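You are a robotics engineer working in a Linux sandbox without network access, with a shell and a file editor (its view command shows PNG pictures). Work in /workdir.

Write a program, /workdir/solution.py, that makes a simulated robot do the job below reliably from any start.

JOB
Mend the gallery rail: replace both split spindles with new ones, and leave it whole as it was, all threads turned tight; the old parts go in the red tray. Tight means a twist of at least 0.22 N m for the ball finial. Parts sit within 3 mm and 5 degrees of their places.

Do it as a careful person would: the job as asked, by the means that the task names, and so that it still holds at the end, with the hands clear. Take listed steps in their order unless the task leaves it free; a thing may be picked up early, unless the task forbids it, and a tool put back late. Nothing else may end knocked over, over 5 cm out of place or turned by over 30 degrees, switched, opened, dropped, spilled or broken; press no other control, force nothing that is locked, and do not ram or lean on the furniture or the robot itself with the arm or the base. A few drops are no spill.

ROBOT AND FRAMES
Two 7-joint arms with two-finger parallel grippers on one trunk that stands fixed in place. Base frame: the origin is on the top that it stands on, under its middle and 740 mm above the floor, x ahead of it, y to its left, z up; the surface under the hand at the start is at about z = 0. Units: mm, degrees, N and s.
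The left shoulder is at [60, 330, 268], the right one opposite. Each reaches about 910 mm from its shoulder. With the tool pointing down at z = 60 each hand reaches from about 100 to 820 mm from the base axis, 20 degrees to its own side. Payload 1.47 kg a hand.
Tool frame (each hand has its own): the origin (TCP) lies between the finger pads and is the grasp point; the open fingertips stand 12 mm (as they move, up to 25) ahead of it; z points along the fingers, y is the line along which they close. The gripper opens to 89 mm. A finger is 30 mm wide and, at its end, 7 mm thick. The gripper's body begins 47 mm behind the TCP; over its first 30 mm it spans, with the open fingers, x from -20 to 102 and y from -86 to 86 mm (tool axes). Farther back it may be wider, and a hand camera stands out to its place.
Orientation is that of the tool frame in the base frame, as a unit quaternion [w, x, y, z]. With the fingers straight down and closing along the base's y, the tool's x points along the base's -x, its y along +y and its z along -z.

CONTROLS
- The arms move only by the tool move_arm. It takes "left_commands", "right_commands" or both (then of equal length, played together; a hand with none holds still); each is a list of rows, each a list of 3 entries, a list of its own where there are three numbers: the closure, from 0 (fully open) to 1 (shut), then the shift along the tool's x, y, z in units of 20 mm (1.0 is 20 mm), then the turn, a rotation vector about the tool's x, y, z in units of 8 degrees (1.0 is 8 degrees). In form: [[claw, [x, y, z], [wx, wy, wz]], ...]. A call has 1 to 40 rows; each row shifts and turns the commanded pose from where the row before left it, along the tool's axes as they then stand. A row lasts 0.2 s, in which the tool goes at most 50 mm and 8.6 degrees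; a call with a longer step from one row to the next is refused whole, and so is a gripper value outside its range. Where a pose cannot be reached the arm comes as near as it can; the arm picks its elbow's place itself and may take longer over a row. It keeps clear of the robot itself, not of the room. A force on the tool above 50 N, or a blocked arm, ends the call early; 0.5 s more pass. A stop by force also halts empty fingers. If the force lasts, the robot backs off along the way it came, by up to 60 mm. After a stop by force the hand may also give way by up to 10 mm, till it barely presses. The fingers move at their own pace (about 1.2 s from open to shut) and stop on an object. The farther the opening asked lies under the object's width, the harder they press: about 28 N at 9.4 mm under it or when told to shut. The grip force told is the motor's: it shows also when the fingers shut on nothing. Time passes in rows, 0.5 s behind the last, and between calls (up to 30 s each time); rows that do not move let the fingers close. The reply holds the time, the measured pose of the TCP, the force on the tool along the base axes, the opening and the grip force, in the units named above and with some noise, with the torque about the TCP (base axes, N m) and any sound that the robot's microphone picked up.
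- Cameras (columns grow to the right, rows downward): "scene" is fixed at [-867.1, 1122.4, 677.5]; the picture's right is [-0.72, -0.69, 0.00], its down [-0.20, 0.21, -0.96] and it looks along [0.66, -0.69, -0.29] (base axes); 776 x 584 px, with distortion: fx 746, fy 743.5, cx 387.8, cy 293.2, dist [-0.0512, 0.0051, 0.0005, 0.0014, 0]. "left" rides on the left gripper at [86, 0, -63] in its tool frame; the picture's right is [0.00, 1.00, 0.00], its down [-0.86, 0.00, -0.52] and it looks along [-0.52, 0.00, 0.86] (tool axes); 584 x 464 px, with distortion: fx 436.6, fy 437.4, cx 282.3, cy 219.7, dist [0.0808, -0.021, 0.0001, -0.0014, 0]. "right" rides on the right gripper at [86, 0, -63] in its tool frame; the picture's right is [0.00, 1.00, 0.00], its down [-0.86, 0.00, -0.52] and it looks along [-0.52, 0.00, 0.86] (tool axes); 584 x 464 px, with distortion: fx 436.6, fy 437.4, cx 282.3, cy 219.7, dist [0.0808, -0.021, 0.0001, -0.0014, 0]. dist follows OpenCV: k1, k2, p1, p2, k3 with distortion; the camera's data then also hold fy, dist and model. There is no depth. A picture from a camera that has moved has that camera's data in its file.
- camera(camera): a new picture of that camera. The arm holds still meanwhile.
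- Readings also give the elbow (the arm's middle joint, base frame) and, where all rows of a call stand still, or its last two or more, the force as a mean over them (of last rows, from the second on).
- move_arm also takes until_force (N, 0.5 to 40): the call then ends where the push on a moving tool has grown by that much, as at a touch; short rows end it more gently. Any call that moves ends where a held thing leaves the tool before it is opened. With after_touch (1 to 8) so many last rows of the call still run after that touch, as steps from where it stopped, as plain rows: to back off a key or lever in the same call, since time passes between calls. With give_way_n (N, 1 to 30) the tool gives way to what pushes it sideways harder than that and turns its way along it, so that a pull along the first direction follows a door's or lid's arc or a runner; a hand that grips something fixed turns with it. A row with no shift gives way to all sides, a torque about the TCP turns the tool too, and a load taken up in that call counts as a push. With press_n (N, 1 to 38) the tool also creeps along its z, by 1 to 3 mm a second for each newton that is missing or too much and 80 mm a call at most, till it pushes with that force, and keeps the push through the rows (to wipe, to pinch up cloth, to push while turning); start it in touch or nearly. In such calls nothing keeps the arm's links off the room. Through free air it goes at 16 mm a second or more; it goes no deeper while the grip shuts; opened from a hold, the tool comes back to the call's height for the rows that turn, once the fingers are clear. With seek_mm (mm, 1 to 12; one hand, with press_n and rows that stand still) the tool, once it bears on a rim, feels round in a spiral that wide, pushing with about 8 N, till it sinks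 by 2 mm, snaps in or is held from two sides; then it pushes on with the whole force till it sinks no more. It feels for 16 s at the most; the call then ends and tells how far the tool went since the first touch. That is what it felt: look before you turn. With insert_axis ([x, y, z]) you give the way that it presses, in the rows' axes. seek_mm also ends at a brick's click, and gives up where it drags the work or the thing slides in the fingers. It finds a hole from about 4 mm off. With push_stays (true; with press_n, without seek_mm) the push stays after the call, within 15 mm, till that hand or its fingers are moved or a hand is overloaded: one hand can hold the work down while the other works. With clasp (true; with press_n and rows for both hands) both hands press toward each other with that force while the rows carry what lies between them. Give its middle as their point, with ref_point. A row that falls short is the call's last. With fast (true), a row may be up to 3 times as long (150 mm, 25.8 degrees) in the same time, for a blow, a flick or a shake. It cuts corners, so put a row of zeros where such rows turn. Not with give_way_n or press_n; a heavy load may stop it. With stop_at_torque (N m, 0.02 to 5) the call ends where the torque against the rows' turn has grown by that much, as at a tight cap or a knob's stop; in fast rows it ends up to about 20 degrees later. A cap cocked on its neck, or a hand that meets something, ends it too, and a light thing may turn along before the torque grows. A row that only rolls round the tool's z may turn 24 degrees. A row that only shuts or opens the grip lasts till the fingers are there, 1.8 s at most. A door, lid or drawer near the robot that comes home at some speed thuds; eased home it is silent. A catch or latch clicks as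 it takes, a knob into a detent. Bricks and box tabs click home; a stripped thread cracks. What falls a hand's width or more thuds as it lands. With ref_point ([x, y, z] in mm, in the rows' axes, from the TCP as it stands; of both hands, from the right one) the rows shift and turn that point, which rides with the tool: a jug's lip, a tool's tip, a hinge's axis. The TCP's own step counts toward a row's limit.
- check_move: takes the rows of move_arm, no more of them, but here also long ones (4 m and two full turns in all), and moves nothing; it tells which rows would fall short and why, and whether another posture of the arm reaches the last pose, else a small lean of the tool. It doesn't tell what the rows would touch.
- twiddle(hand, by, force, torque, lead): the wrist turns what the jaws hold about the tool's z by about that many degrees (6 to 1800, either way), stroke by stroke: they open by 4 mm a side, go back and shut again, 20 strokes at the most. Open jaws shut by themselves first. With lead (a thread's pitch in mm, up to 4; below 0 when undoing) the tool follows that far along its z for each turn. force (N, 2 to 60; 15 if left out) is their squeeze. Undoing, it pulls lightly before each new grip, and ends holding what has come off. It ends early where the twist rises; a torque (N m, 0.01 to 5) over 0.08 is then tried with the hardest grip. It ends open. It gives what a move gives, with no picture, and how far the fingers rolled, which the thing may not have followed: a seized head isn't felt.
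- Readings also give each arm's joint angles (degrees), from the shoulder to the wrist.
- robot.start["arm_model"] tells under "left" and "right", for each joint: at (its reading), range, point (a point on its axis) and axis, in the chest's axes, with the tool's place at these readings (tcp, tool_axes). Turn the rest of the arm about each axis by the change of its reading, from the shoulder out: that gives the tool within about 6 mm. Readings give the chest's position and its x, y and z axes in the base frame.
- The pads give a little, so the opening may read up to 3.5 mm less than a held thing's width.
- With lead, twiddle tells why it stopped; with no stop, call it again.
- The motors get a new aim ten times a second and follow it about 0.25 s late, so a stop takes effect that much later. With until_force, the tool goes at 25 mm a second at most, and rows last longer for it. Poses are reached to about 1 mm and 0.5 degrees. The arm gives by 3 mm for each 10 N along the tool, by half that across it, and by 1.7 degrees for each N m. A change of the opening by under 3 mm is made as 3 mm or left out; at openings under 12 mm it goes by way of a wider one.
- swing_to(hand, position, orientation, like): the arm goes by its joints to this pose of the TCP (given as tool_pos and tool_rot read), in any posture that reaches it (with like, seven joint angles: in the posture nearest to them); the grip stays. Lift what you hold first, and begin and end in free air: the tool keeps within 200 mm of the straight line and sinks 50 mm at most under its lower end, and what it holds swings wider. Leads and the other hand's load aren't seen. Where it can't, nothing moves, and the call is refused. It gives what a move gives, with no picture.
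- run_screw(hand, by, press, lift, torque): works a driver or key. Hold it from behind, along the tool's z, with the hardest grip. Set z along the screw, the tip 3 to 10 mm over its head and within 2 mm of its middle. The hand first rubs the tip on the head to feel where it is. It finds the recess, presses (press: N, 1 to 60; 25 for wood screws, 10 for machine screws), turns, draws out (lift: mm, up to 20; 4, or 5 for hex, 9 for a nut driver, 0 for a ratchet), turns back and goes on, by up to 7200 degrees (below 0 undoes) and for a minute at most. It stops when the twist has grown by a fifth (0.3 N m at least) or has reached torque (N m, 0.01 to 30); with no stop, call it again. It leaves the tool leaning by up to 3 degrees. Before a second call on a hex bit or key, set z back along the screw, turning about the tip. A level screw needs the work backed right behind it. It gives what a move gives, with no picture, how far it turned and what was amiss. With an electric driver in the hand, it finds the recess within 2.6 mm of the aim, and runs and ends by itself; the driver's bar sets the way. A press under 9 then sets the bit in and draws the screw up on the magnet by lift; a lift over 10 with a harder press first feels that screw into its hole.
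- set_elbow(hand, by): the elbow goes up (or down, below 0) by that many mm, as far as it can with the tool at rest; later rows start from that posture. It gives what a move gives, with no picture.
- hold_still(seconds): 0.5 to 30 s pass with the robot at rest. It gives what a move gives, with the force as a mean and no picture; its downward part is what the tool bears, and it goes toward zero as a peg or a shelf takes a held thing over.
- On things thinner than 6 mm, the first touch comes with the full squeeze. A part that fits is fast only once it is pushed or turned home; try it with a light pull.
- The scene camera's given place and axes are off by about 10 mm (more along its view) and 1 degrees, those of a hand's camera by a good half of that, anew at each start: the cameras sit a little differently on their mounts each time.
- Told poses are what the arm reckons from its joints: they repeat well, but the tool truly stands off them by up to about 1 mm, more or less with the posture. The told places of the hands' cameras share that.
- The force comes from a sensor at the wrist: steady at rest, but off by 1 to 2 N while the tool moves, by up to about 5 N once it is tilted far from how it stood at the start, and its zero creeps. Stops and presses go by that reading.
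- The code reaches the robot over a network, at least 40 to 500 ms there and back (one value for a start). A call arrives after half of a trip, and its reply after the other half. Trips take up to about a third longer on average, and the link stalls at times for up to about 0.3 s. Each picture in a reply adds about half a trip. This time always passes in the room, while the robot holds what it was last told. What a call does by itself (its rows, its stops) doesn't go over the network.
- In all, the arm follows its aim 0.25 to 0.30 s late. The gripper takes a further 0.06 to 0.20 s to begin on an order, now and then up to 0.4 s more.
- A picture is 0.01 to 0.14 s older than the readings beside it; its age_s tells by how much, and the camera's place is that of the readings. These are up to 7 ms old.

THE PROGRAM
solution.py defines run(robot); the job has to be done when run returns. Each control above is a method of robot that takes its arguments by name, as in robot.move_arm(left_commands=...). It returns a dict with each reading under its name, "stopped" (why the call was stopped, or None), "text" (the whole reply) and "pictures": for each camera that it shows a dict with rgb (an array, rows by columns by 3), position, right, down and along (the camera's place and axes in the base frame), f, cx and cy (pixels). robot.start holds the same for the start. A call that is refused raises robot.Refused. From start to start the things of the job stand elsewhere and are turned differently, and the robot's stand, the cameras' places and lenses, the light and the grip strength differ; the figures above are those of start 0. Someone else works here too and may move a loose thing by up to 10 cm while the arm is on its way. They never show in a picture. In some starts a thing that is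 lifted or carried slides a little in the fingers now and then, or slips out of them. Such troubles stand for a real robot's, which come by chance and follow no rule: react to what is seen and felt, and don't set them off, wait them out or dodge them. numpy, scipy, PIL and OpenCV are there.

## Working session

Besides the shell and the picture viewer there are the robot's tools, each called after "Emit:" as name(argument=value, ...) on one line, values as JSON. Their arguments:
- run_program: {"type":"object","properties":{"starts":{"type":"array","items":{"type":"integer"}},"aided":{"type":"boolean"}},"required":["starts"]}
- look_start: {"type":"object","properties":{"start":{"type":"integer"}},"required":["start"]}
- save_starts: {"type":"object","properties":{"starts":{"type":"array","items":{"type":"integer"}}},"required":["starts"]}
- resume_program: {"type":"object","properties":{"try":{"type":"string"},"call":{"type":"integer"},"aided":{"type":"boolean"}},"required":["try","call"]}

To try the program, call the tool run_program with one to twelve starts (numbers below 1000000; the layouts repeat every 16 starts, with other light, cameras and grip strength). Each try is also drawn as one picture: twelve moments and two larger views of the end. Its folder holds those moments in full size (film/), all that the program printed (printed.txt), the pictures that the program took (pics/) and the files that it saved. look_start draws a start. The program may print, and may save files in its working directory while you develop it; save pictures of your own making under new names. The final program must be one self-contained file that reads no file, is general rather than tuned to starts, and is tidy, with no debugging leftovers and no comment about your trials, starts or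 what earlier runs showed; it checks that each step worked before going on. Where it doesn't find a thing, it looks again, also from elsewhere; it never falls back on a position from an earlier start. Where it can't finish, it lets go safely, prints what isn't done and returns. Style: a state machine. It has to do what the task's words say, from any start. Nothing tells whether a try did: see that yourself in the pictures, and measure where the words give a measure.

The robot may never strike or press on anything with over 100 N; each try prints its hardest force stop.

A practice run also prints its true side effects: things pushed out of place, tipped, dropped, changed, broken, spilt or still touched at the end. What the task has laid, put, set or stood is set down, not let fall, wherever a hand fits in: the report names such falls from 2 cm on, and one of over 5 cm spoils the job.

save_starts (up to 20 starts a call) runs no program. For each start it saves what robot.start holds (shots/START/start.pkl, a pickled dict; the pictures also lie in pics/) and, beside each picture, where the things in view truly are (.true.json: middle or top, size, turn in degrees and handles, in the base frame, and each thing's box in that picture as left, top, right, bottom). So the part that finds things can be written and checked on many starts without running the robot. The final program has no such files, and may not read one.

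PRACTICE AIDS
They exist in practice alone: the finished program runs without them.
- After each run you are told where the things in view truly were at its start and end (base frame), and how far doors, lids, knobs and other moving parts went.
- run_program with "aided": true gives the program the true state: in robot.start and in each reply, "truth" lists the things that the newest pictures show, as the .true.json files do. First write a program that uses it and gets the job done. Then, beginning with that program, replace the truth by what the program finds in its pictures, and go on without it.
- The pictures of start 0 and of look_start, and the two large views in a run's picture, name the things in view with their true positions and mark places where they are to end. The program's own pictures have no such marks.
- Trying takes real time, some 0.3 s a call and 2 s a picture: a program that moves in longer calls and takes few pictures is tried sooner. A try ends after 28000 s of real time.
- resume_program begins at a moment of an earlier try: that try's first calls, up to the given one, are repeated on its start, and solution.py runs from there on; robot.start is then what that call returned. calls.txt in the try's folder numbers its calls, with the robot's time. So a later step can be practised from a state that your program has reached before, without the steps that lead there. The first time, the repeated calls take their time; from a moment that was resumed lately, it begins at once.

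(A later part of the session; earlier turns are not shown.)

```bash
cd /workdir; cat dev/p_geom.py dev/p_parts.py dev/p_arm.py dev/p_bench.py
```

```text
from contextlib import suppress
from enum import Enum
from itertools import islice

import cv2
import numpy as np
from scipy import ndimage
from scipy.spatial.transform import Rotation

X, Y, Z = np.eye(3)


# ---------------------------------------------------------------- geometry

def pose(place=(0, 0, 0), axes=np.eye(3)):
    """A rigid transform as a 4 x 4 matrix."""
    matrix = np.eye(4)
    matrix[:3, :3], matrix[:3, 3] = axes, place
    return matrix


def turn(vector):
    """The rotation matrix of a rotation vector in degrees."""
    return Rotation.from_rotvec(vector, degrees=True).as_matrix()


def turn_vector(axes):
    return Rotation.from_matrix(axes).as_rotvec(degrees=True)


def nudge(six):
    """The transform of three shifts (mm) and three turns (degrees)."""
    return pose(six[:3], turn(six[3:]))


def apply(matrix, points):
    return np.asarray(points, float) @ matrix[:3, :3].T + matrix[:3, 3]


def heading(vector):
    return np.degrees(np.arctan2(vector[1], vector[0]))


def wrap(angle, middle=0, period=360):
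    """The like angle that lies nearest to `middle`."""
    return middle + (angle - middle + period / 2) % period - period / 2


def lean(axes):
    """The angle between a frame's z and the vertical."""
    return np.degrees(np.arccos(np.clip(axes[2, 2], -1, 1)))


def axes_along(axis, first=X):
    """Axes with z along `axis` and x as near to `first` as it can be."""
    return Rotation.align_vectors([axis, first], [Z, X], [np.inf, 1])[0].as_matrix()


def grid(*ticks):
    return np.stack(np.meshgrid(*ticks, indexing='ij'), axis=-1).astype(float)


inverse = np.linalg.inv
length = np.linalg.norm


def lathe(profile, sides=32):
    """A turned solid as convex pieces, from its (height, radius) profile."""
    angle = np.linspace(0, 2 * np.pi, sides, endpoint=False)
    rings = [np.c_[r * np.cos(angle), r * np.sin(angle), np.full(sides, z)] for z, r in profile]
    return [np.vstack(pair) for pair in zip(rings, rings[1:])]


def bar(section, half_length, pieces=1):
    """A bar along y as convex pieces, from its (height, half width) section."""
    cuts = np.linspace(-half_length, half_length, pieces + 1)
    return [np.array([(side * half, y, z) for z, half in section for side in (-1, 1) for y in ends])
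            for ends in zip(cuts, cuts[1:])]


# ---------------------------------------------------------------- the parts

# Turned parts as (height, radius). A spindle starts at the tip of its lower tenon, the finial at its foot.
SPINDLE = [(0, 2.6), (3, 4.4), (12, 4.4), (12, 10.5), (20.5, 10.6), (22.7, 7.1), (26.3, 9.5), (27.5, 6.3), (35.3, 10.3),
           (39.6, 11.7), (43, 11.8), (48.5, 11), (56, 8.9), (67, 6.9), (77.2, 5.7), (80.6, 8.9), (83, 6.6), (86, 9.4),
           (102, 9.4), (102, 4.5), (110.3, 4.5), (113.2, 2.7)]
FINIAL = [(0, 15.2), (4.9, 15.6), (8, 11.4), (12, 10.1), (16, 11.7), (20.3, 15.3), (24.6, 16.9), (28.7, 17.5), (33.1, 17),
          (37.7, 15.4), (41.2, 12.8), (44.5, 8.5), (45.5, 3.1), (48, 3), (50.3, 2.3)]
SHAPES = {
    'spindle': lathe(SPINDLE),
    'finial': lathe(FINIAL),
    'handrail': bar([(0, 18.7), (3.5, 20.1), (11.1, 20.4), (16.5, 19.4), (20, 16.2)], 190, 12),
    'base': bar([(15, 28.9), (21.7, 28)], 194.8, 12),
    'fence': bar([(1, 45), (13, 45)], 212),
    'post': bar([(0, 16.5), (92, 16.5)], 16.5) + bar([(0, 19), (14, 19)], 19) + bar([(78, 19), (83, 19)], 19)
    + lathe([(92, 4), (123, 4)]),
    'tray': bar([(0, 64), (40, 64)], 94),
}
SLOTS = (-165, -110, -55, 55, 110, 165)
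BASE_TOP = 22
SEATS = {'spindle': 10, 'handrail': 112, 'finial': 132}
WIDTHS = {'spindle': 18.5, 'finial': 33.5, 'handrail': 39}
# A tint is log(red / green), log(green / blue) against the grey table; each runs from its sheen to its full colour.
TINTS = {'grey': [(-0.01, -0.01), (0.01, 0.01)], 'split': [(0.09, 0.18), (0.13, 0.23)], 'pale': [(0.17, 0.26), (0.23, 0.36)],
         'dark': [(0.17, 0.10), (0.32, 0.30)], 'new': [(0.36, 0.25), (0.48, 0.43)], 'red': [(0.5, 0.07), (1.2, 0.3)]}


class Part:
    def __init__(self, shape, tint, where):
        self.shape, self.tint, self.pose = shape, tint, where

    @property
    def place(self):
        return self.pose[:3, 3]

    @property
    def corners(self):
        return np.vstack(SHAPES[self.shape])

    @property
    def middle(self):
        return apply(self.pose, (self.corners.min(axis=0) + self.corners.max(axis=0)) / 2)

    @property
    def showing(self):
        """The pieces that make its outline: a standing spindle hides its lower tenon."""
        return SHAPES[self.shape][3 * (self.shape == 'spindle' and lean(self.pose) < 30):]


def fingertips(opening):
    """How far the fingertips stand ahead of the TCP: they move on an arc."""
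    return 25 - 13 * (opening / 89) ** 3


# ---------------------------------------------------------------- the arms

class Trouble(Exception):
    """A step did not come out as it should."""


class Dropped(Trouble):
    """A part has left the hand, or is not where it was."""


DOWN = turn(180 * X)


def facing(yaw, pitch=0):
    """Tool axes with the fingers down and the camera toward `yaw`, then pitched so that the camera sinks."""
    return turn(yaw * Z) @ DOWN @ turn(-pitch * Y)


def bearing(axes):
    """The yaw of tool axes, whichever way they lean."""
    _, _, z, w = Rotation.from_matrix(axes @ DOWN).as_quat()
    return 2 * np.degrees(np.arctan2(z, w))


def shifted(where, shift):
    return pose(shift) @ where


def raised(where, height):
    return shifted(where, max(0, height - where[2, 3]) * Z)


def box(xs, ys, zs, gap):
    return grid(*(np.linspace(low, high, int((high - low) / gap) + 2) for low, high in (xs, ys, zs))).reshape(-1, 3)


def hand_points(opening):
    """Points that fill the fingers, their links, the gripper's body and the wrist, in the tool frame."""
    tip, inner = fingertips(opening), opening / 2
    finger = np.vstack([box((-15, 15), (inner, inner + 7), (tip - 20, tip), 6),
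                        box((-15, 15), (inner, inner + 16), (-15, tip - 20), 8),
                        box((-18, 18), (inner, inner + 32), (-47, -15), 12)])
    return np.vstack([finger, finger * [1, -1, 1], box((-20, 102), (-86, 86), (-77, -47), 16),
                      box((-45, 105), (-50, 50), (-200, -77), 25)])


class Arm:
    """One arm with its gripper and camera. `aim` is the pose last commanded, from which the next rows start."""

    def __init__(self, robot, side):
        self.robot, self.side, self.sign = robot, side, 1 if side == 'left' else -1
        self.eye, self.claw, self.held, self.hold = Eye(), 0.0, None, None
        self.note(robot.start)
        self.aim, self.yaw = self.tool, wrap(bearing(self.tool[:3, :3]), -90 * self.sign)
        told = robot.start['pictures'][side]
        self.lens_place, self.lens_axis = apply(inverse(self.tool), told['position']), told['along'] @ self.tool[:3, :3]

    def note(self, reply):
        w, x, y, z = reply[self.side + '_tool_rot']
        self.tool = pose(reply[self.side + '_tool_pos'], Rotation.from_quat([x, y, z, w]).as_matrix())
        self.opening = reply[self.side + '_opening']
        if self.held:
            self.held.pose = self.tool @ self.hold
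        return reply['stopped'] or ''

    def resync(self):
        """Goes on from where the tool is, after a call that chose its own way."""
        self.aim, self.yaw = self.tool, wrap(bearing(self.tool[:3, :3]), self.yaw)

    def rows(self, path):
        steps = [inverse(before) @ after for before, after in zip(path, path[1:])]
        return [[self.claw, (step[:3, 3] / 20).tolist(), (turn_vector(step[:3, :3]) / 8).tolist()] for step in steps]

    def send(self, rows, **options):
        """Plays rows. Returns whether they ended early as the options ask; any other stop is trouble."""
        stop = self.note(self.robot.move_arm(**{self.side + '_commands': rows}, **options))
        if stop:
            self.resync()
        if self.held and ('left the tool' in stop or self.opening < WIDTHS[self.held.shape] / 2):
            raise Dropped(f'the {self.held.shape} slipped out of the {self.side} hand')
        if stop and not ('as was asked' in stop or 'bears again' in stop):
            raise Trouble(f'the {self.side} arm was stopped: {stop}')
        return bool(stop)

    def yaw_for(self, target):
        """The target's yaw within the range that this wrist turns through."""
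        return wrap(bearing(target[:3, :3]), -35 * self.sign)

    def path(self, target, step=30):
        """Poses on a straight line from the aim to the target."""
        ends = [np.r_[where[:3, 3], yaw, turn_vector(facing(yaw).T @ where[:3, :3])]
                for where, yaw in ((self.aim, self.yaw), (target, self.yaw_for(target)))]
        change = ends[1] - ends[0]
        count = int(max(length(change[:3]) / step, (abs(change[3]) + length(change[4:])) / 8)) + 1
        return [pose(mark[:3], facing(mark[3]) @ turn(mark[4:])) for mark in np.linspace(*ends, count + 1)]

    def reaches(self, *targets):
        """Whether the arm can follow straight lines through the targets."""
        aim, yaw, path = self.aim, self.yaw, [self.aim]
        for target in targets:
            legs = self.path(target)
            path += legs[:0:-8][::-1]
            self.aim, self.yaw = target, self.yaw_for(target)
        self.aim, self.yaw = aim, yaw
        try:
            return 'fall short' not in self.robot.check_move(**{self.side + '_commands': self.rows(path)})['text']
        except self.robot.Refused:
            return False

    def go(self, target, step=30, **options):
        """Goes straight to the target. Returns whether a touch ended the move."""
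        rows, yaw = self.rows(self.path(target, step)), self.yaw_for(target)
        for first in range(0, len(rows), 40):
            self.yaw = yaw if len(rows) <= 40 else self.yaw + (yaw - self.yaw) * min(1, 40 / (len(rows) - first))
            if self.send(rows[first:first + 40], **options):
                return True
        miss = inverse(target) @ self.tool
        miss = np.r_[miss[:3, 3], turn_vector(miss[:3, :3])]
        self.aim = target @ nudge(miss / 4)
        if length(miss[:3]) > 1.5 or length(miss[3:]) > 0.8:
            self.resync()
        return False

    def reach(self, target, step=30):
        """Goes to a target in free air and makes sure that it is there."""
        for _ in range(3):
            self.go(target, step)
            if self.aim is not self.tool:
                return
        if length(self.tool[:3, 3] - target[:3, 3]) > 4 or lean(self.tool.T @ target) > 3:
            raise Trouble(f'the {self.side} arm does not reach {target[:3, 3].round()}')

    def feel(self, shift, force, step=2):
        """Moves slowly by the shift until it touches. Returns whether it did."""
        return self.go(shifted(self.aim, shift), step, until_force=force)

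    def press(self, force, roll=0, **options):
        """Presses straight down, rolling about the tool's z meanwhile."""
        self.send([[self.claw, [0, 0, 0], [0, 0, roll / 80]]] * 10, press_n=force,
                  insert_axis=(-self.aim[2, :3]).tolist(), **options)
        self.yaw -= roll
        self.resync()

    def grip(self, opening):
        self.claw = float(np.clip(1 - opening / 89, 0, 1))
        self.send([[self.claw, [0, 0, 0], [0, 0, 0]]])

    def let_go(self):
        width, self.held = self.opening, None
        self.grip(width + 20)

    def twiddle(self, **options):
        """Turns what is between the jaws. Returns why it stopped."""
        reply = self.robot.twiddle(hand=self.side, force=30, **options)
        stop = self.note(reply)
        self.yaw -= wrap(self.yaw - bearing(self.tool[:3, :3]), 70 * np.sign(options['by']))
        self.resync()
        return stop

    def look(self):
        picture = self.robot.camera(camera=self.side)['pictures'][self.side]
        return View(picture, self.eye, self.tool, None if self.held else self.opening)

    def viewpoint(self, point, yaw, slant, distance):
        """The tool pose from which the camera looks at a point, `slant` degrees off the vertical."""
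        axes = facing(yaw, slant + np.degrees(np.arcsin(self.lens_axis[0])))
        return pose(point - axes @ (self.lens_place + distance * self.lens_axis), axes)

    @property
    def resting(self):
        return pose([300, 430 * self.sign, 400], facing(0))

    def unwind(self):
        """Rises and swings to its resting place, in a posture that leaves the wrist room to turn."""
        self.go(raised(self.aim, 400))
        x, y, z, w = Rotation.from_matrix(self.resting[:3, :3]).as_quat().tolist()
        self.note(self.robot.swing_to(hand=self.side, position=self.resting[:3, 3].tolist(), orientation=[w, x, y, z],
                                      like=[15 * self.sign, -40, 0, 122, 0, 97, 10 * self.sign]))
        self.yaw = 0
        self.resync()


# ---------------------------------------------------------------- what is known of the bench

class Bench:
    """Where everything stands. The rail's frame lies on the table under the post, with y along the rail."""

    def __init__(self, frame):
        self.base, self.fence = Part('base', 'pale', frame), Part('fence', 'grey', frame)
        self.post = Part('post', 'pale', frame @ pose(20 * Z))
        self.handrail = Part('handrail', 'dark', self.seat('handrail'))
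        self.finial = Part('finial', 'new', self.seat('finial'))
        self.spindles, self.tray, self.lost, self.parked = [], None, [], set()
        self.ground = np.zeros(TABLE.shape[:2], np.float32)

    def seat(self, shape, slot=0):
        return self.base.pose @ pose([0, slot, SEATS[shape]])

    @property
    def front(self):
        return heading(self.base.pose[:, 0])

    @property
    def loose(self):
        return [part for part in (self.handrail, self.finial, *self.spindles) if part not in self.lost]

    @property
    def scene(self):
        return [self.base, self.fence, self.post, *self.loose] + [self.tray] * bool(self.tray)

    def slot_of(self, part):
        """Where along the rail the part's nearest seat is."""
        along = apply(inverse(self.base.pose), part.place)[1]
        return min(SLOTS, key=lambda slot: abs(slot - along)) if part.shape == 'spindle' else 0

    def offset(self, part):
        """The part's pose in the frame of its nearest seat."""
        return inverse(self.seat(part.shape, self.slot_of(part))) @ part.pose

    def seated(self, part):
        offset = self.offset(part)
        ends = apply(offset, [-165 * Y, 165 * Y])[:, 2] if part is self.handrail else 0
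        return part not in self.lost and length(offset[:3, 3]) < 2.5 and lean(offset) < 4 and np.abs(ends).max() < 2.5

    def on_stud(self):
        x, y, z = self.offset(self.finial)[:3, 3]
        return self.finial not in self.lost and np.hypot(x, y) < 4 and -4 < z < 14

    def in_tray(self, part):
        ends = apply(inverse(self.tray.pose) @ part.pose, [0 * Z, 113 * Z])
        return part not in self.lost and np.all(np.abs(ends) < [68, 98, 45])

    def old_parts_left(self):
        return [part for part in self.spindles if part.tint == 'split' and not self.in_tray(part)]

    def empty_slots(self):
        filled = [self.slot_of(part) for part in self.spindles if part.tint == 'new' and self.seated(part)]
        return [slot for slot in SLOTS if slot not in filled]

    def lose(self, part):
        self.parked.discard(part)
        if part not in self.lost:
            self.lost.append(part)

    def fit_rail(self, views, spread=(2, 2, 0, 0, 0, 0.5), **options):
        """Fits the base with all that is seated on it."""
        before, mounted = self.base.pose, [part for part in self.loose if self.seated(part)]
        support = fit(views, [self.base, *mounted], spread, self.scene, **options)
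        for part in (self.fence, self.post):
            part.pose = self.base.pose @ inverse(before) @ part.pose
        return support

    def measure(self, views, part, spread=(4, 4, 3, 3, 3, 4)):
        """Fits a part that is at rest about where it was. Returns whether it is there."""
        fit(views, [part], spread, self.scene, (14, 9, 5, 3, 2), pose(part.middle))
        if lean(part.pose) < {'finial': 12, 'spindle': 2.5, 'handrail': 1}[part.shape]:
            part.pose = pose(part.place, turn(heading(part.pose[:, 0]) * Z))
        level = lean(part.pose) < 0.01
        support = fit(views, [part], np.multiply(spread, [1, 1, 1, not level, not level, 1]), self.scene, (3, 2), pose(part.middle))
        if part is self.handrail and not self.seated(part):
            centre_on_hole(views[-1], part)
        return support > 0.5 and cover(views, part, self.scene) > 0.6

    def chart_ground(self, views):
        """Heights of all that is not modelled: the spares' stand is low, anything else may rise steeply."""
        free, taken = votes(views, TABLE, 'grey', self.scene)
        unknown = (free == 0) & ((taken > 0) | (TABLE[..., 0] > self.base.place[0] + 200)) & (TABLE[..., 0] > 120)
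        unknown &= self.relief(20, ground=False) == 0
        self.ground[:] = 0
        for patch in patches(views, 'pale', 20, self.scene, least=1000):
            cv2.fillConvexPoly(self.ground, cv2.convexHull(cells(patch).astype(np.int32)), 22)
        depth = CELL * ndimage.distance_transform_edt(ndimage.binary_opening(unknown, iterations=4))
        self.ground = np.where((depth > 0) & (self.ground == 0), np.minimum(20 + 2 * depth, 300), self.ground).astype(np.float32)

    def relief(self, margin, without=None, ground=True):
        """A chart of how high things stand, each widened by the margin."""
        heights = np.zeros_like(self.ground)
        pieces = [apply(part.pose, piece) for part in self.scene if part is not without for piece in SHAPES[part.shape]]
        for piece in sorted(pieces, key=lambda piece: piece[:, 2].max()):
            cv2.fillConvexPoly(heights, cv2.convexHull(np.rint(cells(piece)).astype(np.int32)), piece[:, 2].max())
        return ndimage.maximum_filter(np.maximum(heights, self.ground * ground), 2 * (margin // CELL) + 1)


def centre_on_hole(view, handrail):
    """Slides the handrail along itself onto its middle hole. Returns whether the hole shows."""
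    hole = find_hole(view, handrail.pose @ pose(20 * Z), (4, 40))
    if hole is not None:
        handrail.pose = handrail.pose @ pose(hole[1] * Y)
    return hole is not None


def headroom(points, heights):
    """How far the lowest of the points stays above what is under it."""
    return np.min(points[:, 2] - read(heights, cells(points)))
```

```bash
cd /workdir; cat dev/p_vision.py dev/p_find.py dev/overlay.py dev/build.sh dev/dump.py
```

```text
# ---------------------------------------------------------------- vision

class Eye:
    """What is learnt about a hand camera: how it truly sits, and how it shows grey."""

    def __init__(self):
        self.mount, self.grey = np.eye(4), None


class View:
    """One undistorted picture of a hand camera."""

    def __init__(self, picture, eye, tool, opening):
        self.eye, self.tool = eye, tool
        self.focal, self.centre = np.array([picture['f'], picture['fy']]), np.array([picture['cx'], picture['cy']])
        lens = np.array([[self.focal[0], 0, self.centre[0]], [0, self.focal[1], self.centre[1]], [0, 0, 1]])
        self.told = pose(picture['position'], np.c_[picture['right'], picture['down'], picture['along']])
        raw = np.dstack([picture['rgb'], np.ones(picture['rgb'].shape[:2])]).astype(np.float32)
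        flat = cv2.undistort(raw, lens, np.array(picture['dist']))
        self.rgb = cv2.GaussianBlur(flat[..., :3], (0, 0), 0.7)
        logs = np.log(self.rgb + 4)
        tint = logs[..., :2] - logs[..., 1:]
        if eye.grey is None:
            eye.grey = np.median(tint, axis=(0, 1))
        self.tint, self.shade = tint - eye.grey, logs.mean(axis=2) - np.median(logs)
        self.blind = (flat[..., 3] < 0.99).astype(np.uint8)
        if opening is not None:
            tip = fingertips(opening) + 2
            finger = np.array([(x, opening / 2 + y, z) for x in (-16, 16) for y, z in [(-2, tip), (11, tip), (-2, -30), (38, -30)]])
            self.paint(self.blind, [finger, finger * [1, -1, 1]], tool, 1)
        self.blind = cv2.dilate(self.blind, np.ones((5, 5), np.uint8), borderValue=1)

    @property
    def camera(self):
        return self.told @ self.eye.mount

    def project(self, points, where=np.eye(4)):
        """Pixels and depths of points that are given in the frame `where`."""
        local = apply(inverse(self.camera) @ where, points)
        return local[..., :2] / np.maximum(local[..., 2:], 1) * self.focal + self.centre, local[..., 2]

    def paint(self, canvas, pieces, where, value):
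        """Fills the outlines of convex pieces; returns each one's corners, in space and in the picture."""
        outlines = []
        for piece in pieces:
            pixels, depth = self.project(piece, where)
            if depth.min() > 15:
                order = cv2.convexHull(pixels.astype(np.float32), returnPoints=False)[:, 0]
                cv2.fillConvexPoly(canvas, np.rint(pixels[order] * 16).astype(np.int32), value, shift=4)
                outlines.append((piece[order], pixels[order]))
        return outlines

    def draw(self, parts):
        """Paints the parts from back to front. Returns the layer that shows in each pixel (0 for none),
        and for each part its layer and outlines."""
        layers, drawn = np.zeros(self.blind.shape, np.uint8), {}
        order = sorted(parts, key=lambda part: length(part.place - self.camera[:3, 3]) / -100 + part.place[2])
        for layer, part in enumerate(order, 1):
            drawn[part] = layer, self.paint(layers, part.showing, part.pose, layer)
        layers[self.blind > 0] = 255
        return layers, drawn


def read(image, pixels, outside=0):
    """The image's values at the nearest pixels."""
    framed = np.pad(image, 1, constant_values=outside)
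    column, row = np.moveaxis(np.clip(np.rint(pixels) + 1, 0, np.array(framed.shape[::-1]) - 1).astype(int), -1, 0)
    return framed[row, column]


def unlikeness(tints, name):
    """How far measured tints lie from a named one."""
    first, last = np.array(TINTS[name], np.float32)
    share = np.clip((tints - first) @ (last - first) / length(last - first) ** 2, 0, 1)
    return length(tints - first - share[..., None] * (last - first), axis=-1)


def outline_points(layers, layer, outlines, gap=3.0):
    """Points on a part's visible outline: in its own frame, in the picture, and their outward normals."""
    found = [np.zeros((0, 7))]
    for corners, pixels in outlines:
        closed = np.c_[corners, pixels][np.r_[:len(pixels), 0]]
        sides = np.diff(closed, axis=0)
        sizes = length(sides[:, 3:], axis=1)
        ends = np.cumsum(sizes)
        marks = np.arange(gap / 2, ends[-1], gap)
        side = np.searchsorted(ends, marks)
        share = 1 - (ends[side] - marks) / sizes[side]
        normals = sides[side][:, [4, 3]] * [1, -1] / sizes[side, None]
        found.append(np.c_[closed[side] + share[:, None] * sides[side], normals])
    found = np.vstack(found)
    across = read(layers, found[:, None, 3:5] + np.array([-1.5, 1.3, 3.5])[:, None] * found[:, None, 5:], 255)
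    free = (across[:, 0] == layer) & (across[:, 1:] < layer).all(axis=1)
    return found[free, :3], found[free, 5:]


def find_edges(view, pixels, normals, tint, reach):
    """Along each normal, the offset of the best edge that has the given tint inside, and its weight."""
    steps = np.arange(-reach - 4, reach + 5)
    lines = pixels[:, None] + steps[:, None] * normals[:, None]
    rgb, tints, shade = (cv2.remap(image, lines.astype(np.float32), None, cv2.INTER_LINEAR)
                         for image in (view.rgb, view.tint, view.shade))
    colours = ndimage.uniform_filter1d(np.dstack([tints, 0.35 * shade]), 3, axis=1)
    inside, outside = colours[:, 2:-6], colours[:, 6:-2]
    slope = length(rgb[:, 2:] - rgb[:, :-2], axis=2)
    before, at, after = slope[:, 2:-4], slope[:, 3:-3], slope[:, 4:-2]
    own, other = (np.exp(-(unlikeness(side[..., :2], tint) / 0.09) ** 2) for side in (inside, outside))
    score = np.minimum(length(inside - outside, axis=2) / 0.15, 1) * np.sqrt(own) * np.clip(0.5 + own - other, 0, 1)
    score *= (at >= before) & (at > after) & (read(view.blind, lines, 1)[:, 4:-4] == 0)
    best = np.arange(len(pixels)), np.argmax(score * np.exp(-0.5 * (steps[4:-4] / reach) ** 2), axis=1)
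    fine = 0.5 * (before[best] - after[best]) / np.minimum(before[best] - 2 * at[best] + after[best], -1e-3)
    return steps[4:-4][best[1]] + np.clip(fine, -0.5, 0.5), score[best]


def fit(views, parts, spread, scene=(), reaches=(8, 5, 3, 2), about=None, mount_spread=(0,) * 6):
    """Moves the parts as one, about the first one's frame, until their outlines lie on the pictures' edges.
    `spread` tells how far each of the six motions is expected to go, `mount_spread` the same for the camera
    on its hand. Returns the share of the outlines that the pictures bear out."""
    frame, eye = parts[0].pose if about is None else about, views[0].eye
    within, mount = [inverse(frame) @ part.pose for part in parts], eye.mount
    scale = np.r_[spread, mount_spread].astype(float)
    free = np.eye(12)[:, scale > 0] * scale[:, None]

    def arrange(values):
        motion = free @ values
        moved = frame @ nudge(motion[:6])
        for part, own in zip(parts, within):
            part.pose = moved @ own
        eye.mount = mount @ nudge(motion[6:])
        return moved

    def misses(values):
        moved = arrange(values)
        return np.concatenate([np.sum((view.project(points, moved)[0] - targets) * normals, axis=1)
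                               for view, points, normals, targets in matches])

    values = np.zeros(free.shape[1])
    for reach in reaches:
        matches, weights = [], []
        for view in views:
            layers, drawn = view.draw({*parts, *scene})
            for part, own in zip(parts, within):
                points, normals = outline_points(layers, *drawn[part])
                if len(points):
                    pixels = view.project(points, part.pose)[0]
                    offsets, scores = find_edges(view, pixels, normals, part.tint, reach)
                    matches.append((view, apply(own, points), normals, pixels + offsets[:, None] * normals))
                    weights.append(scores)
        if not matches:
            return 0.0
        weights = np.concatenate(weights)
        for _ in range(4):
            miss = misses(values)
            slopes = np.array([misses(values + 1e-3 * step) - miss for step in np.eye(len(values))]).T / 1e-3
            trust = weights / (1 + (miss / (0.3 * reach)) ** 2) / (0.8 * reach) ** 2
            values -= np.linalg.solve(slopes.T @ (trust[:, None] * slopes) + np.eye(len(values)), slopes.T @ (trust * miss) + values)
        miss = misses(values)
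    return float(np.mean((weights > 0.15) & (np.abs(miss) < 1.5)))


def cover(views, part, scene):
    """The share of the part's visible face that has its tint."""
    agree = []
    for view in views:
        layers, drawn = view.draw({part, *scene})
        face = ndimage.binary_erosion(layers == drawn[part][0], iterations=2) & (view.shade > -1.2)
        agree.append(unlikeness(view.tint[face], part.tint) < 0.06)
    return np.concatenate(agree).sum() / max(sum(map(len, agree)), 50)


def find_hole(view, face, span, radius=4.4, step=0.25):
    """The middle of a dark hole within `span` (x, y) of the origin of a flat face, in its frame, or None."""
    ticks = [np.arange(-half - 7, half + 7, step) for half in span]
    points = grid(*ticks, [0])[:, :, 0]
    pixels = view.project(points, face)[0].astype(np.float32)
    shade = cv2.remap(view.shade, pixels, None, cv2.INTER_LINEAR)
    rim = length(grid(*[np.arange(-7, 7.01, step)] * 2), axis=-1) - radius
    outer, inner = (np.exp(-((rim - side) / 0.5) ** 2) for side in (0.7, -0.7))
    contrast = cv2.filter2D(shade, -1, outer / outer.sum() - inner / inner.sum())
    contrast[ndimage.maximum_filter(read(view.blind, pixels, 1), int(12 / step)) > 0] = 0
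    contrast[np.any(np.abs(points[..., :2]) > span, axis=-1)] = 0
    return points.reshape(-1, 3)[np.argmax(contrast)] if contrast.max() > 0.35 else None


# ---------------------------------------------------------------- finding things

CELL = 2
TABLE = grid(np.arange(0, 760, CELL), np.arange(-700, 700, CELL), [0])[:, :, 0]


def cells(points):
    """Places as (column, row) in a chart of the table."""
    return (np.asarray(points)[..., :2] - TABLE[0, 0, :2])[..., ::-1] / CELL


def verdicts(view, tint, scene):
    """Per pixel: 1 where something not in the scene shows the tint, -1 where plainly nothing does, else 0."""
    layers, drawn = view.draw(scene)
    alike = [layer for part, (layer, _) in drawn.items() if part.tint == tint]
    tall = [layer for part, (layer, _) in drawn.items() if part.shape not in ('base', 'fence', 'tray')]
    explained, hidden = (ndimage.binary_dilation(np.isin(layers, some + [255]), iterations=4) for some in (alike, alike + tall))
    if tint == 'grey':
        shown = (unlikeness(cv2.blur(view.tint, (5, 5)), tint) < 0.025) & (np.abs(view.shade + 0.1) < 0.4)
    else:
        shown = (unlikeness(view.tint, tint) < 0.05) & (view.shade > -1.3)
    return np.where(ndimage.binary_opening(shown, np.ones((4, 4))) & ~explained, 1, hidden - 1).astype(np.int8)


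def votes(views, points, tint, scene=()):
    """For each point, the number of pictures for and against its having the tint."""
    said = np.array([read(verdicts(view, tint, scene), view.project(points)[0]) for view in views])
    return np.sum(said > 0, axis=0), np.sum(said < 0, axis=0)


def clumps(mask, points, least):
    """The points of each connected clump of at least so many, the largest first."""
    labels = ndimage.label(mask)[0]
    sizes = np.bincount(labels.ravel())
    return [points[labels == label] for label in np.argsort(-sizes) if label and sizes[label] >= least]


def patches(views, tint, height, scene=(), least=100):
    """Where the pictures show the tint, taken to lie at the given height."""
    yes, no = votes(views, TABLE + height * Z, tint, scene)
    return clumps(ndimage.binary_closing((yes > 0) & (yes >= no), iterations=3), TABLE + height * Z, least)


def flat_pose(patch):
    """The pose on the table and the size of the rectangle round a patch, with y along its length."""
    middle, size, angle = cv2.minAreaRect(patch[:, :2].astype(np.float32))
    return pose([*middle, 0], turn(Z * wrap(angle + 90 * (size[0] > size[1]), 0, 180))), np.sort(size)


def guesses(shape, cloud):
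    """Poses in which the shape might fill a cloud of points."""
    middle = cloud.mean(axis=0)
    long = np.linalg.svd(cloud - middle, full_matrices=False)[2][0]
    if shape == 'handrail':
        reach = (cloud - middle) @ long
        middle += long * (reach.min() + reach.max()) / 2
        flat = axes_along(long, Z) @ np.c_[Y, Z, X]
        return [pose(middle, flat @ turn(Y * roll)) @ pose(-10 * Z) for roll in range(0, 360, 45)]
    if shape == 'finial':
        lying = [turn(Z * angle) @ X for angle in range(0, 360, 30)]
        return [pose(middle, axes_along(axis, [1, 2, 3])) @ pose(-24 * Z) for axis in [Z] + lying]
    return [pose(middle, axes_along(axis, [1, 2, 3])) @ pose(-middle_z * Z) for axis in (long, -long) for middle_z in (50, 60)]


def locate(views, shape, tint, near, scene):
    """Carves out what has the tint round a place, and fits the shape to it. Returns the parts found."""
    half, step = (230, 4) if shape == 'handrail' else (110, 3)
    space = grid(np.arange(-half, half, step) + near[0], np.arange(-half, half, step) + near[1], np.arange(1, 190, step))
    yes, no = votes(views, space, tint, scene)
    found = []
    for cloud in clumps((yes >= 2) & (no == 0), space, 6000 / step ** 3)[:3]:
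        tried = [Part(shape, tint, where) for where in guesses(shape, cloud)]
        support = [fit(views, [part], (8, 8, 8, 12, 12, 12), [*scene, *found], (14, 10, 7, 5, 3, 2, 2)) for part in tried]
        if max(support) > 0.6:
            found.append(tried[np.argmax(support)])
    return found


# ======== DEV OVERLAY (not in the final program)
import pickle as _pk, traceback as _tb, time as _tm
np.set_printoptions(precision=1, suppress=True, linewidth=200)
_LOG = open('log.txt', 'w'); _DATA = []; _T = {}; _NOW = [0]; _SEEN = []
def _log(*a): print(f'[{_NOW[0]:.0f}]', *a, file=_LOG, flush=True)
def _six(T): return np.r_[T[:3, 3], turn_vector(T[:3, :3])]
def _truth(r):
    out = []
    for t in r.get('truth', []):
        if 'centre' not in t or t['name'] == 'rail leaflet': continue
        if not any(n == t['name'] and np.abs(np.array(c) - t['centre']).max() < 2 and abs(tl - t['tilt']) < 2 for n, c, tl in _SEEN[-40:]):
            _SEEN.append((t['name'], t['centre'], t['tilt'])); out.append(f"{t['name'][:6]}{[int(v) for v in t['centre']]} y{int(t['yaw'])} t{t['tilt']}")
    if 'truth' in r: _T['now'] = r['truth']
    if out and _NOW[0]: _log('   TRUE', *out)
def _cmp(part):
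    names = {'finial': 'ball finial', 'handrail': 'handrail', 'spindle': 'turned spindle' if part.tint == 'new' else 'split spindle'}
    T = [t for t in _T.get('now', []) if t['name'] == names.get(part.shape)]
    s = f'{part.shape}/{part.tint} mid={part.middle} lean={lean(part.pose):.1f}'
    if T:
        t = min(T, key=lambda t: length(part.middle - t['centre'])); s += f" ERR={part.middle - t['centre']} t{t['tilt']}"
    return s
class _Spy:
    def __init__(s, robot): s._r = robot; s.start = robot.start; s.Refused = robot.Refused; _truth(robot.start)
    def __getattr__(s, name):
        def call(**k):
            r = getattr(s._r, name)(**k); _NOW[0] = r.get('t', _NOW[0])
            side = k.get('hand') or k.get('camera') or ('left' if 'left_commands' in k else 'right')
            o = {a: b for a, b in k.items() if 'commands' not in a and a not in ('hand', 'like', 'orientation', 'position', 'insert_axis')}
            if name == 'check_move':
                if 'short' in r['text']: _log('   check', r['text'][:200])
            elif name == 'camera': _DATA.append(dict(tag=_T.get('state'), side=side, pic=r['pictures'][side], truth=r.get('truth'), t=_NOW[0]))
            elif name != 'hold_still':
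                w, x, y, z = r[side + '_tool_rot']; R = Rotation.from_quat([x, y, z, w]).as_matrix(); yaw = wrap(bearing(R))
                snd = [l for l in r['text'].split('\n') if 'sound' in l or 'hear' in l]
                _log('  ', name[:4], side[0], np.array(r[side + '_tool_pos']), f'yaw {yaw:.0f} pitch {-turn_vector(facing(yaw).T @ R)[1]:.0f}', 'F', np.array(r[side + '_force']), 'o', r[side + '_opening'], 'q4,7', *np.round(r[side + '_joint angles'])[[3, 6]], o or '', (r['stopped'] or '')[:90], *snd)
            _truth(r); return r
        return call
def _wrap(cls, name, after):
    f = getattr(cls, name)
    def g(s, *a, **k):
        r = f(s, *a, **k); after(s, r, *a); return r
    setattr(cls, name, g)
def _looked(arm, view): _DATA[-1].update(p=arm.tool[:3, 3], R=arm.tool[:3, :3], open=None if arm.held else arm.opening, mount=arm.eye.mount, grey=arm.eye.grey, parts=[(p.shape, p.tint, p.pose.copy()) for p in _T['job'].bench.scene] if _T['job'].bench else []); _log('   look', len(_DATA) - 1)
_wrap(Arm, 'look', _looked)
_wrap(Bench, 'fit_rail', lambda s, r, views, *a: _log(f' rail {r:.2f}', _six(s.base.pose), 'mount', _six(views[0].eye.mount)))
_wrap(Bench, 'measure', lambda s, r, views, part, *a: (not r or not s.seated(part) or _T['state'] != 'CHOOSE' or part.shape != 'spindle') and _log(' measure', r, _cmp(part), 'cover %.2f' % cover(views, part, s.scene)))
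_wrap(Job, 'check_hold', lambda s, r: _log(' hold', _six(s.arm.hold)[:3], 'angle %.1f' % grip_angle(s.arm.hold), _cmp(s.arm.held)))
_wrap(Job, 'gauge', lambda s, r, *a: _log(' gauge %.2f' % r[0], r[1][:3, 3], 'angle %.1f' % grip_angle(r[1])))
_wrap(Job, 'find_near', lambda s, r, *a: _log(' found', a[0], [_cmp(p) for p in r]))
_wrap(Job, 'find_tray', lambda s, r, *a: _log(' tray', _six(s.bench.tray.pose)))
_wrap(Job, 'lower_into', lambda s, r, *a: _log(' gap %.1f' % r, 'aimed', a[0]))
for _s in State:
    def _mk(f, n):
        def g(s):
            _T['state'] = n; _T['job'] = s; _log('STATE', n, s.part and (s.part.shape, s.part.tint), s.errand)
            try: return f(s)
            except Exception as e: _log('TROUBLE', repr(e)); raise
        return g
    setattr(Job, _s.name.lower(), _mk(getattr(Job, _s.name.lower()), _s.name))
_run = run
def run(robot):
    t0 = _tm.process_time()
    try: _run(_Spy(robot))
    except Exception: _log(_tb.format_exc()); raise
    finally: _log('cpu %.0f' % (_tm.process_time() - t0)); _pk.dump(_DATA, open('data.pkl', 'wb'))
cd /workdir/dev; touch p_head.py; cat p_head.py p_geom.py p_parts.py p_vision.py p_find.py p_arm.py p_bench.py p_job.py > final.py
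if [ "$1" = final ]; then cp final.py ../solution.py; else cat final.py overlay.py $1 > ../solution.py; fi
python -m py_compile ../solution.py && wc -l final.py; rm -rf ../__pycache__
import pickle,sys,cv2,numpy as np
st=sys.argv[1]; idx=[int(i) for i in sys.argv[4:]]; cols=int(sys.argv[2]); sc=float(sys.argv[3])
D=pickle.load(open(st if st.endswith('pkl') else f'runs/010_start{st}/data.pkl','rb'))
if not idx:
    print([(i,d['tag'],d['side'][0]) for i,d in enumerate(D)]); sys.exit()
ims=[]
for i in idx:
    im=cv2.resize(D[i]['pic']['rgb'][...,::-1],None,fx=sc,fy=sc,interpolation=cv2.INTER_AREA if sc<1 else cv2.INTER_CUBIC).copy(); cv2.putText(im,f"{i} {D[i]['tag']} {D[i]['side']}",(4,14),0,0.45,(0,255,255),1); ims.append(im)
while len(ims)%cols: ims.append(np.zeros_like(ims[0]))
cv2.imwrite('view/m.png',np.vstack([np.hstack(ims[i:i+cols]) for i in range(0,len(ims),cols)]))
```

```bash
cd /workdir; python dev/dump.py runs/012_start2/data.pkl 2 1 72 73 65 66; cat dev/h.py
```

```text
import pickle,time,glob,sys,os
for f in ['p_geom','p_parts','p_vision','p_find']: exec(open(f'/workdir/dev/{f}.py').read())
np.set_printoptions(precision=2,suppress=True,linewidth=170)
STARTS=[6,7,8,9,10,11,12,13,14,15,17]
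def load(st):
    D=pickle.load(open(f'/workdir/runs/010_start{st}/data.pkl','rb')); eyes={'left':Eye(),'right':Eye()}
    for d in D:
        d['mk']=lambda d=d: View(d['pic'],eyes[d['side']],pose(d['p'],d['R']),d['open'] if d['open']>37 and not d['tag'].startswith('rail') or d['open']>45 else None)
    for s in eyes: [d for d in D if d['side']==s][0]['mk']()
    return D,eyes
def truth(d,name): return [t for t in d['truth'] if t['name']==name]
def rail(c,split=(-55,110)):
    F=pose([c[0],c[1],0]); P=dict(base=Part('base','pale',F),post=Part('post','pale',F@pose([0,0,20])),hand=Part('handrail','dark',F@pose([0,0,112])),fin=Part('finial','new',F@pose([0,0,132])))
    for y in (-165,-110,-55,55,110,165): P[y]=Part('spindle','split' if y in split else 'new',F@pose([0,y,10]))
    return P
def show(v,parts,scene=(),sc=1,reach=3,crop=None):
    im=cv2.resize(np.clip(v.rgb,0,255).astype(np.uint8)[...,::-1],None,fx=sc,fy=sc,interpolation=cv2.INTER_CUBIC).copy()
    b=cv2.resize(v.blind,None,fx=sc,fy=sc,interpolation=cv2.INTER_NEAREST); im[b>0,0]=np.maximum(im[b>0,0],90)
    L,dr=v.draw({*parts,*scene})
    for p in parts:
        pts,n=outline_points(L,*dr[p])
        if not len(pts): continue
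        px=v.project(pts,p.pose)[0]; o,s=find_edges(v,px,n,p.tint,reach)
        for q,oo,ss in zip(px,o,s):
            col=(0,255,0) if ss>0.15 and abs(oo)<1.5 else (0,255,255) if ss>0.15 else (255,0,255)
            cv2.circle(im,tuple(np.rint(((q+.5)*sc-.5)*8).astype(int).tolist()),6 if sc>1 else 3,col,-1,shift=3)
    return im
def mont(ims,cols,out='/workdir/view/m.png'):
    ims=list(ims); h=max(i.shape[0] for i in ims); w=max(i.shape[1] for i in ims)
    ims=[cv2.copyMakeBorder(i,0,h-i.shape[0],0,w-i.shape[1],0) for i in ims]
    while len(ims)%cols: ims.append(np.zeros_like(ims[0]))
    cv2.imwrite(out,np.vstack([np.hstack(ims[i:i+cols]) for i in range(0,len(ims),cols)]))
def six(T): return np.r_[T[:3,3],turn_vector(T[:3,:3])]
def calib(D,side,off=(0,0)):
    V=[d['mk']() for d in D if d['tag']=='cal' and d['side']==side]
    c=np.array(truth(D[4],'ball finial')[0]['centre'][:2]); P=rail(c+off); parts=list(P.values())
    s=fit(V,parts,(10,10,0,0,0,3),reaches=(20,14,9,5,3,2,2),mount_spread=(4,4,9,.6,.6,.6))
    return V,P,s,c
```

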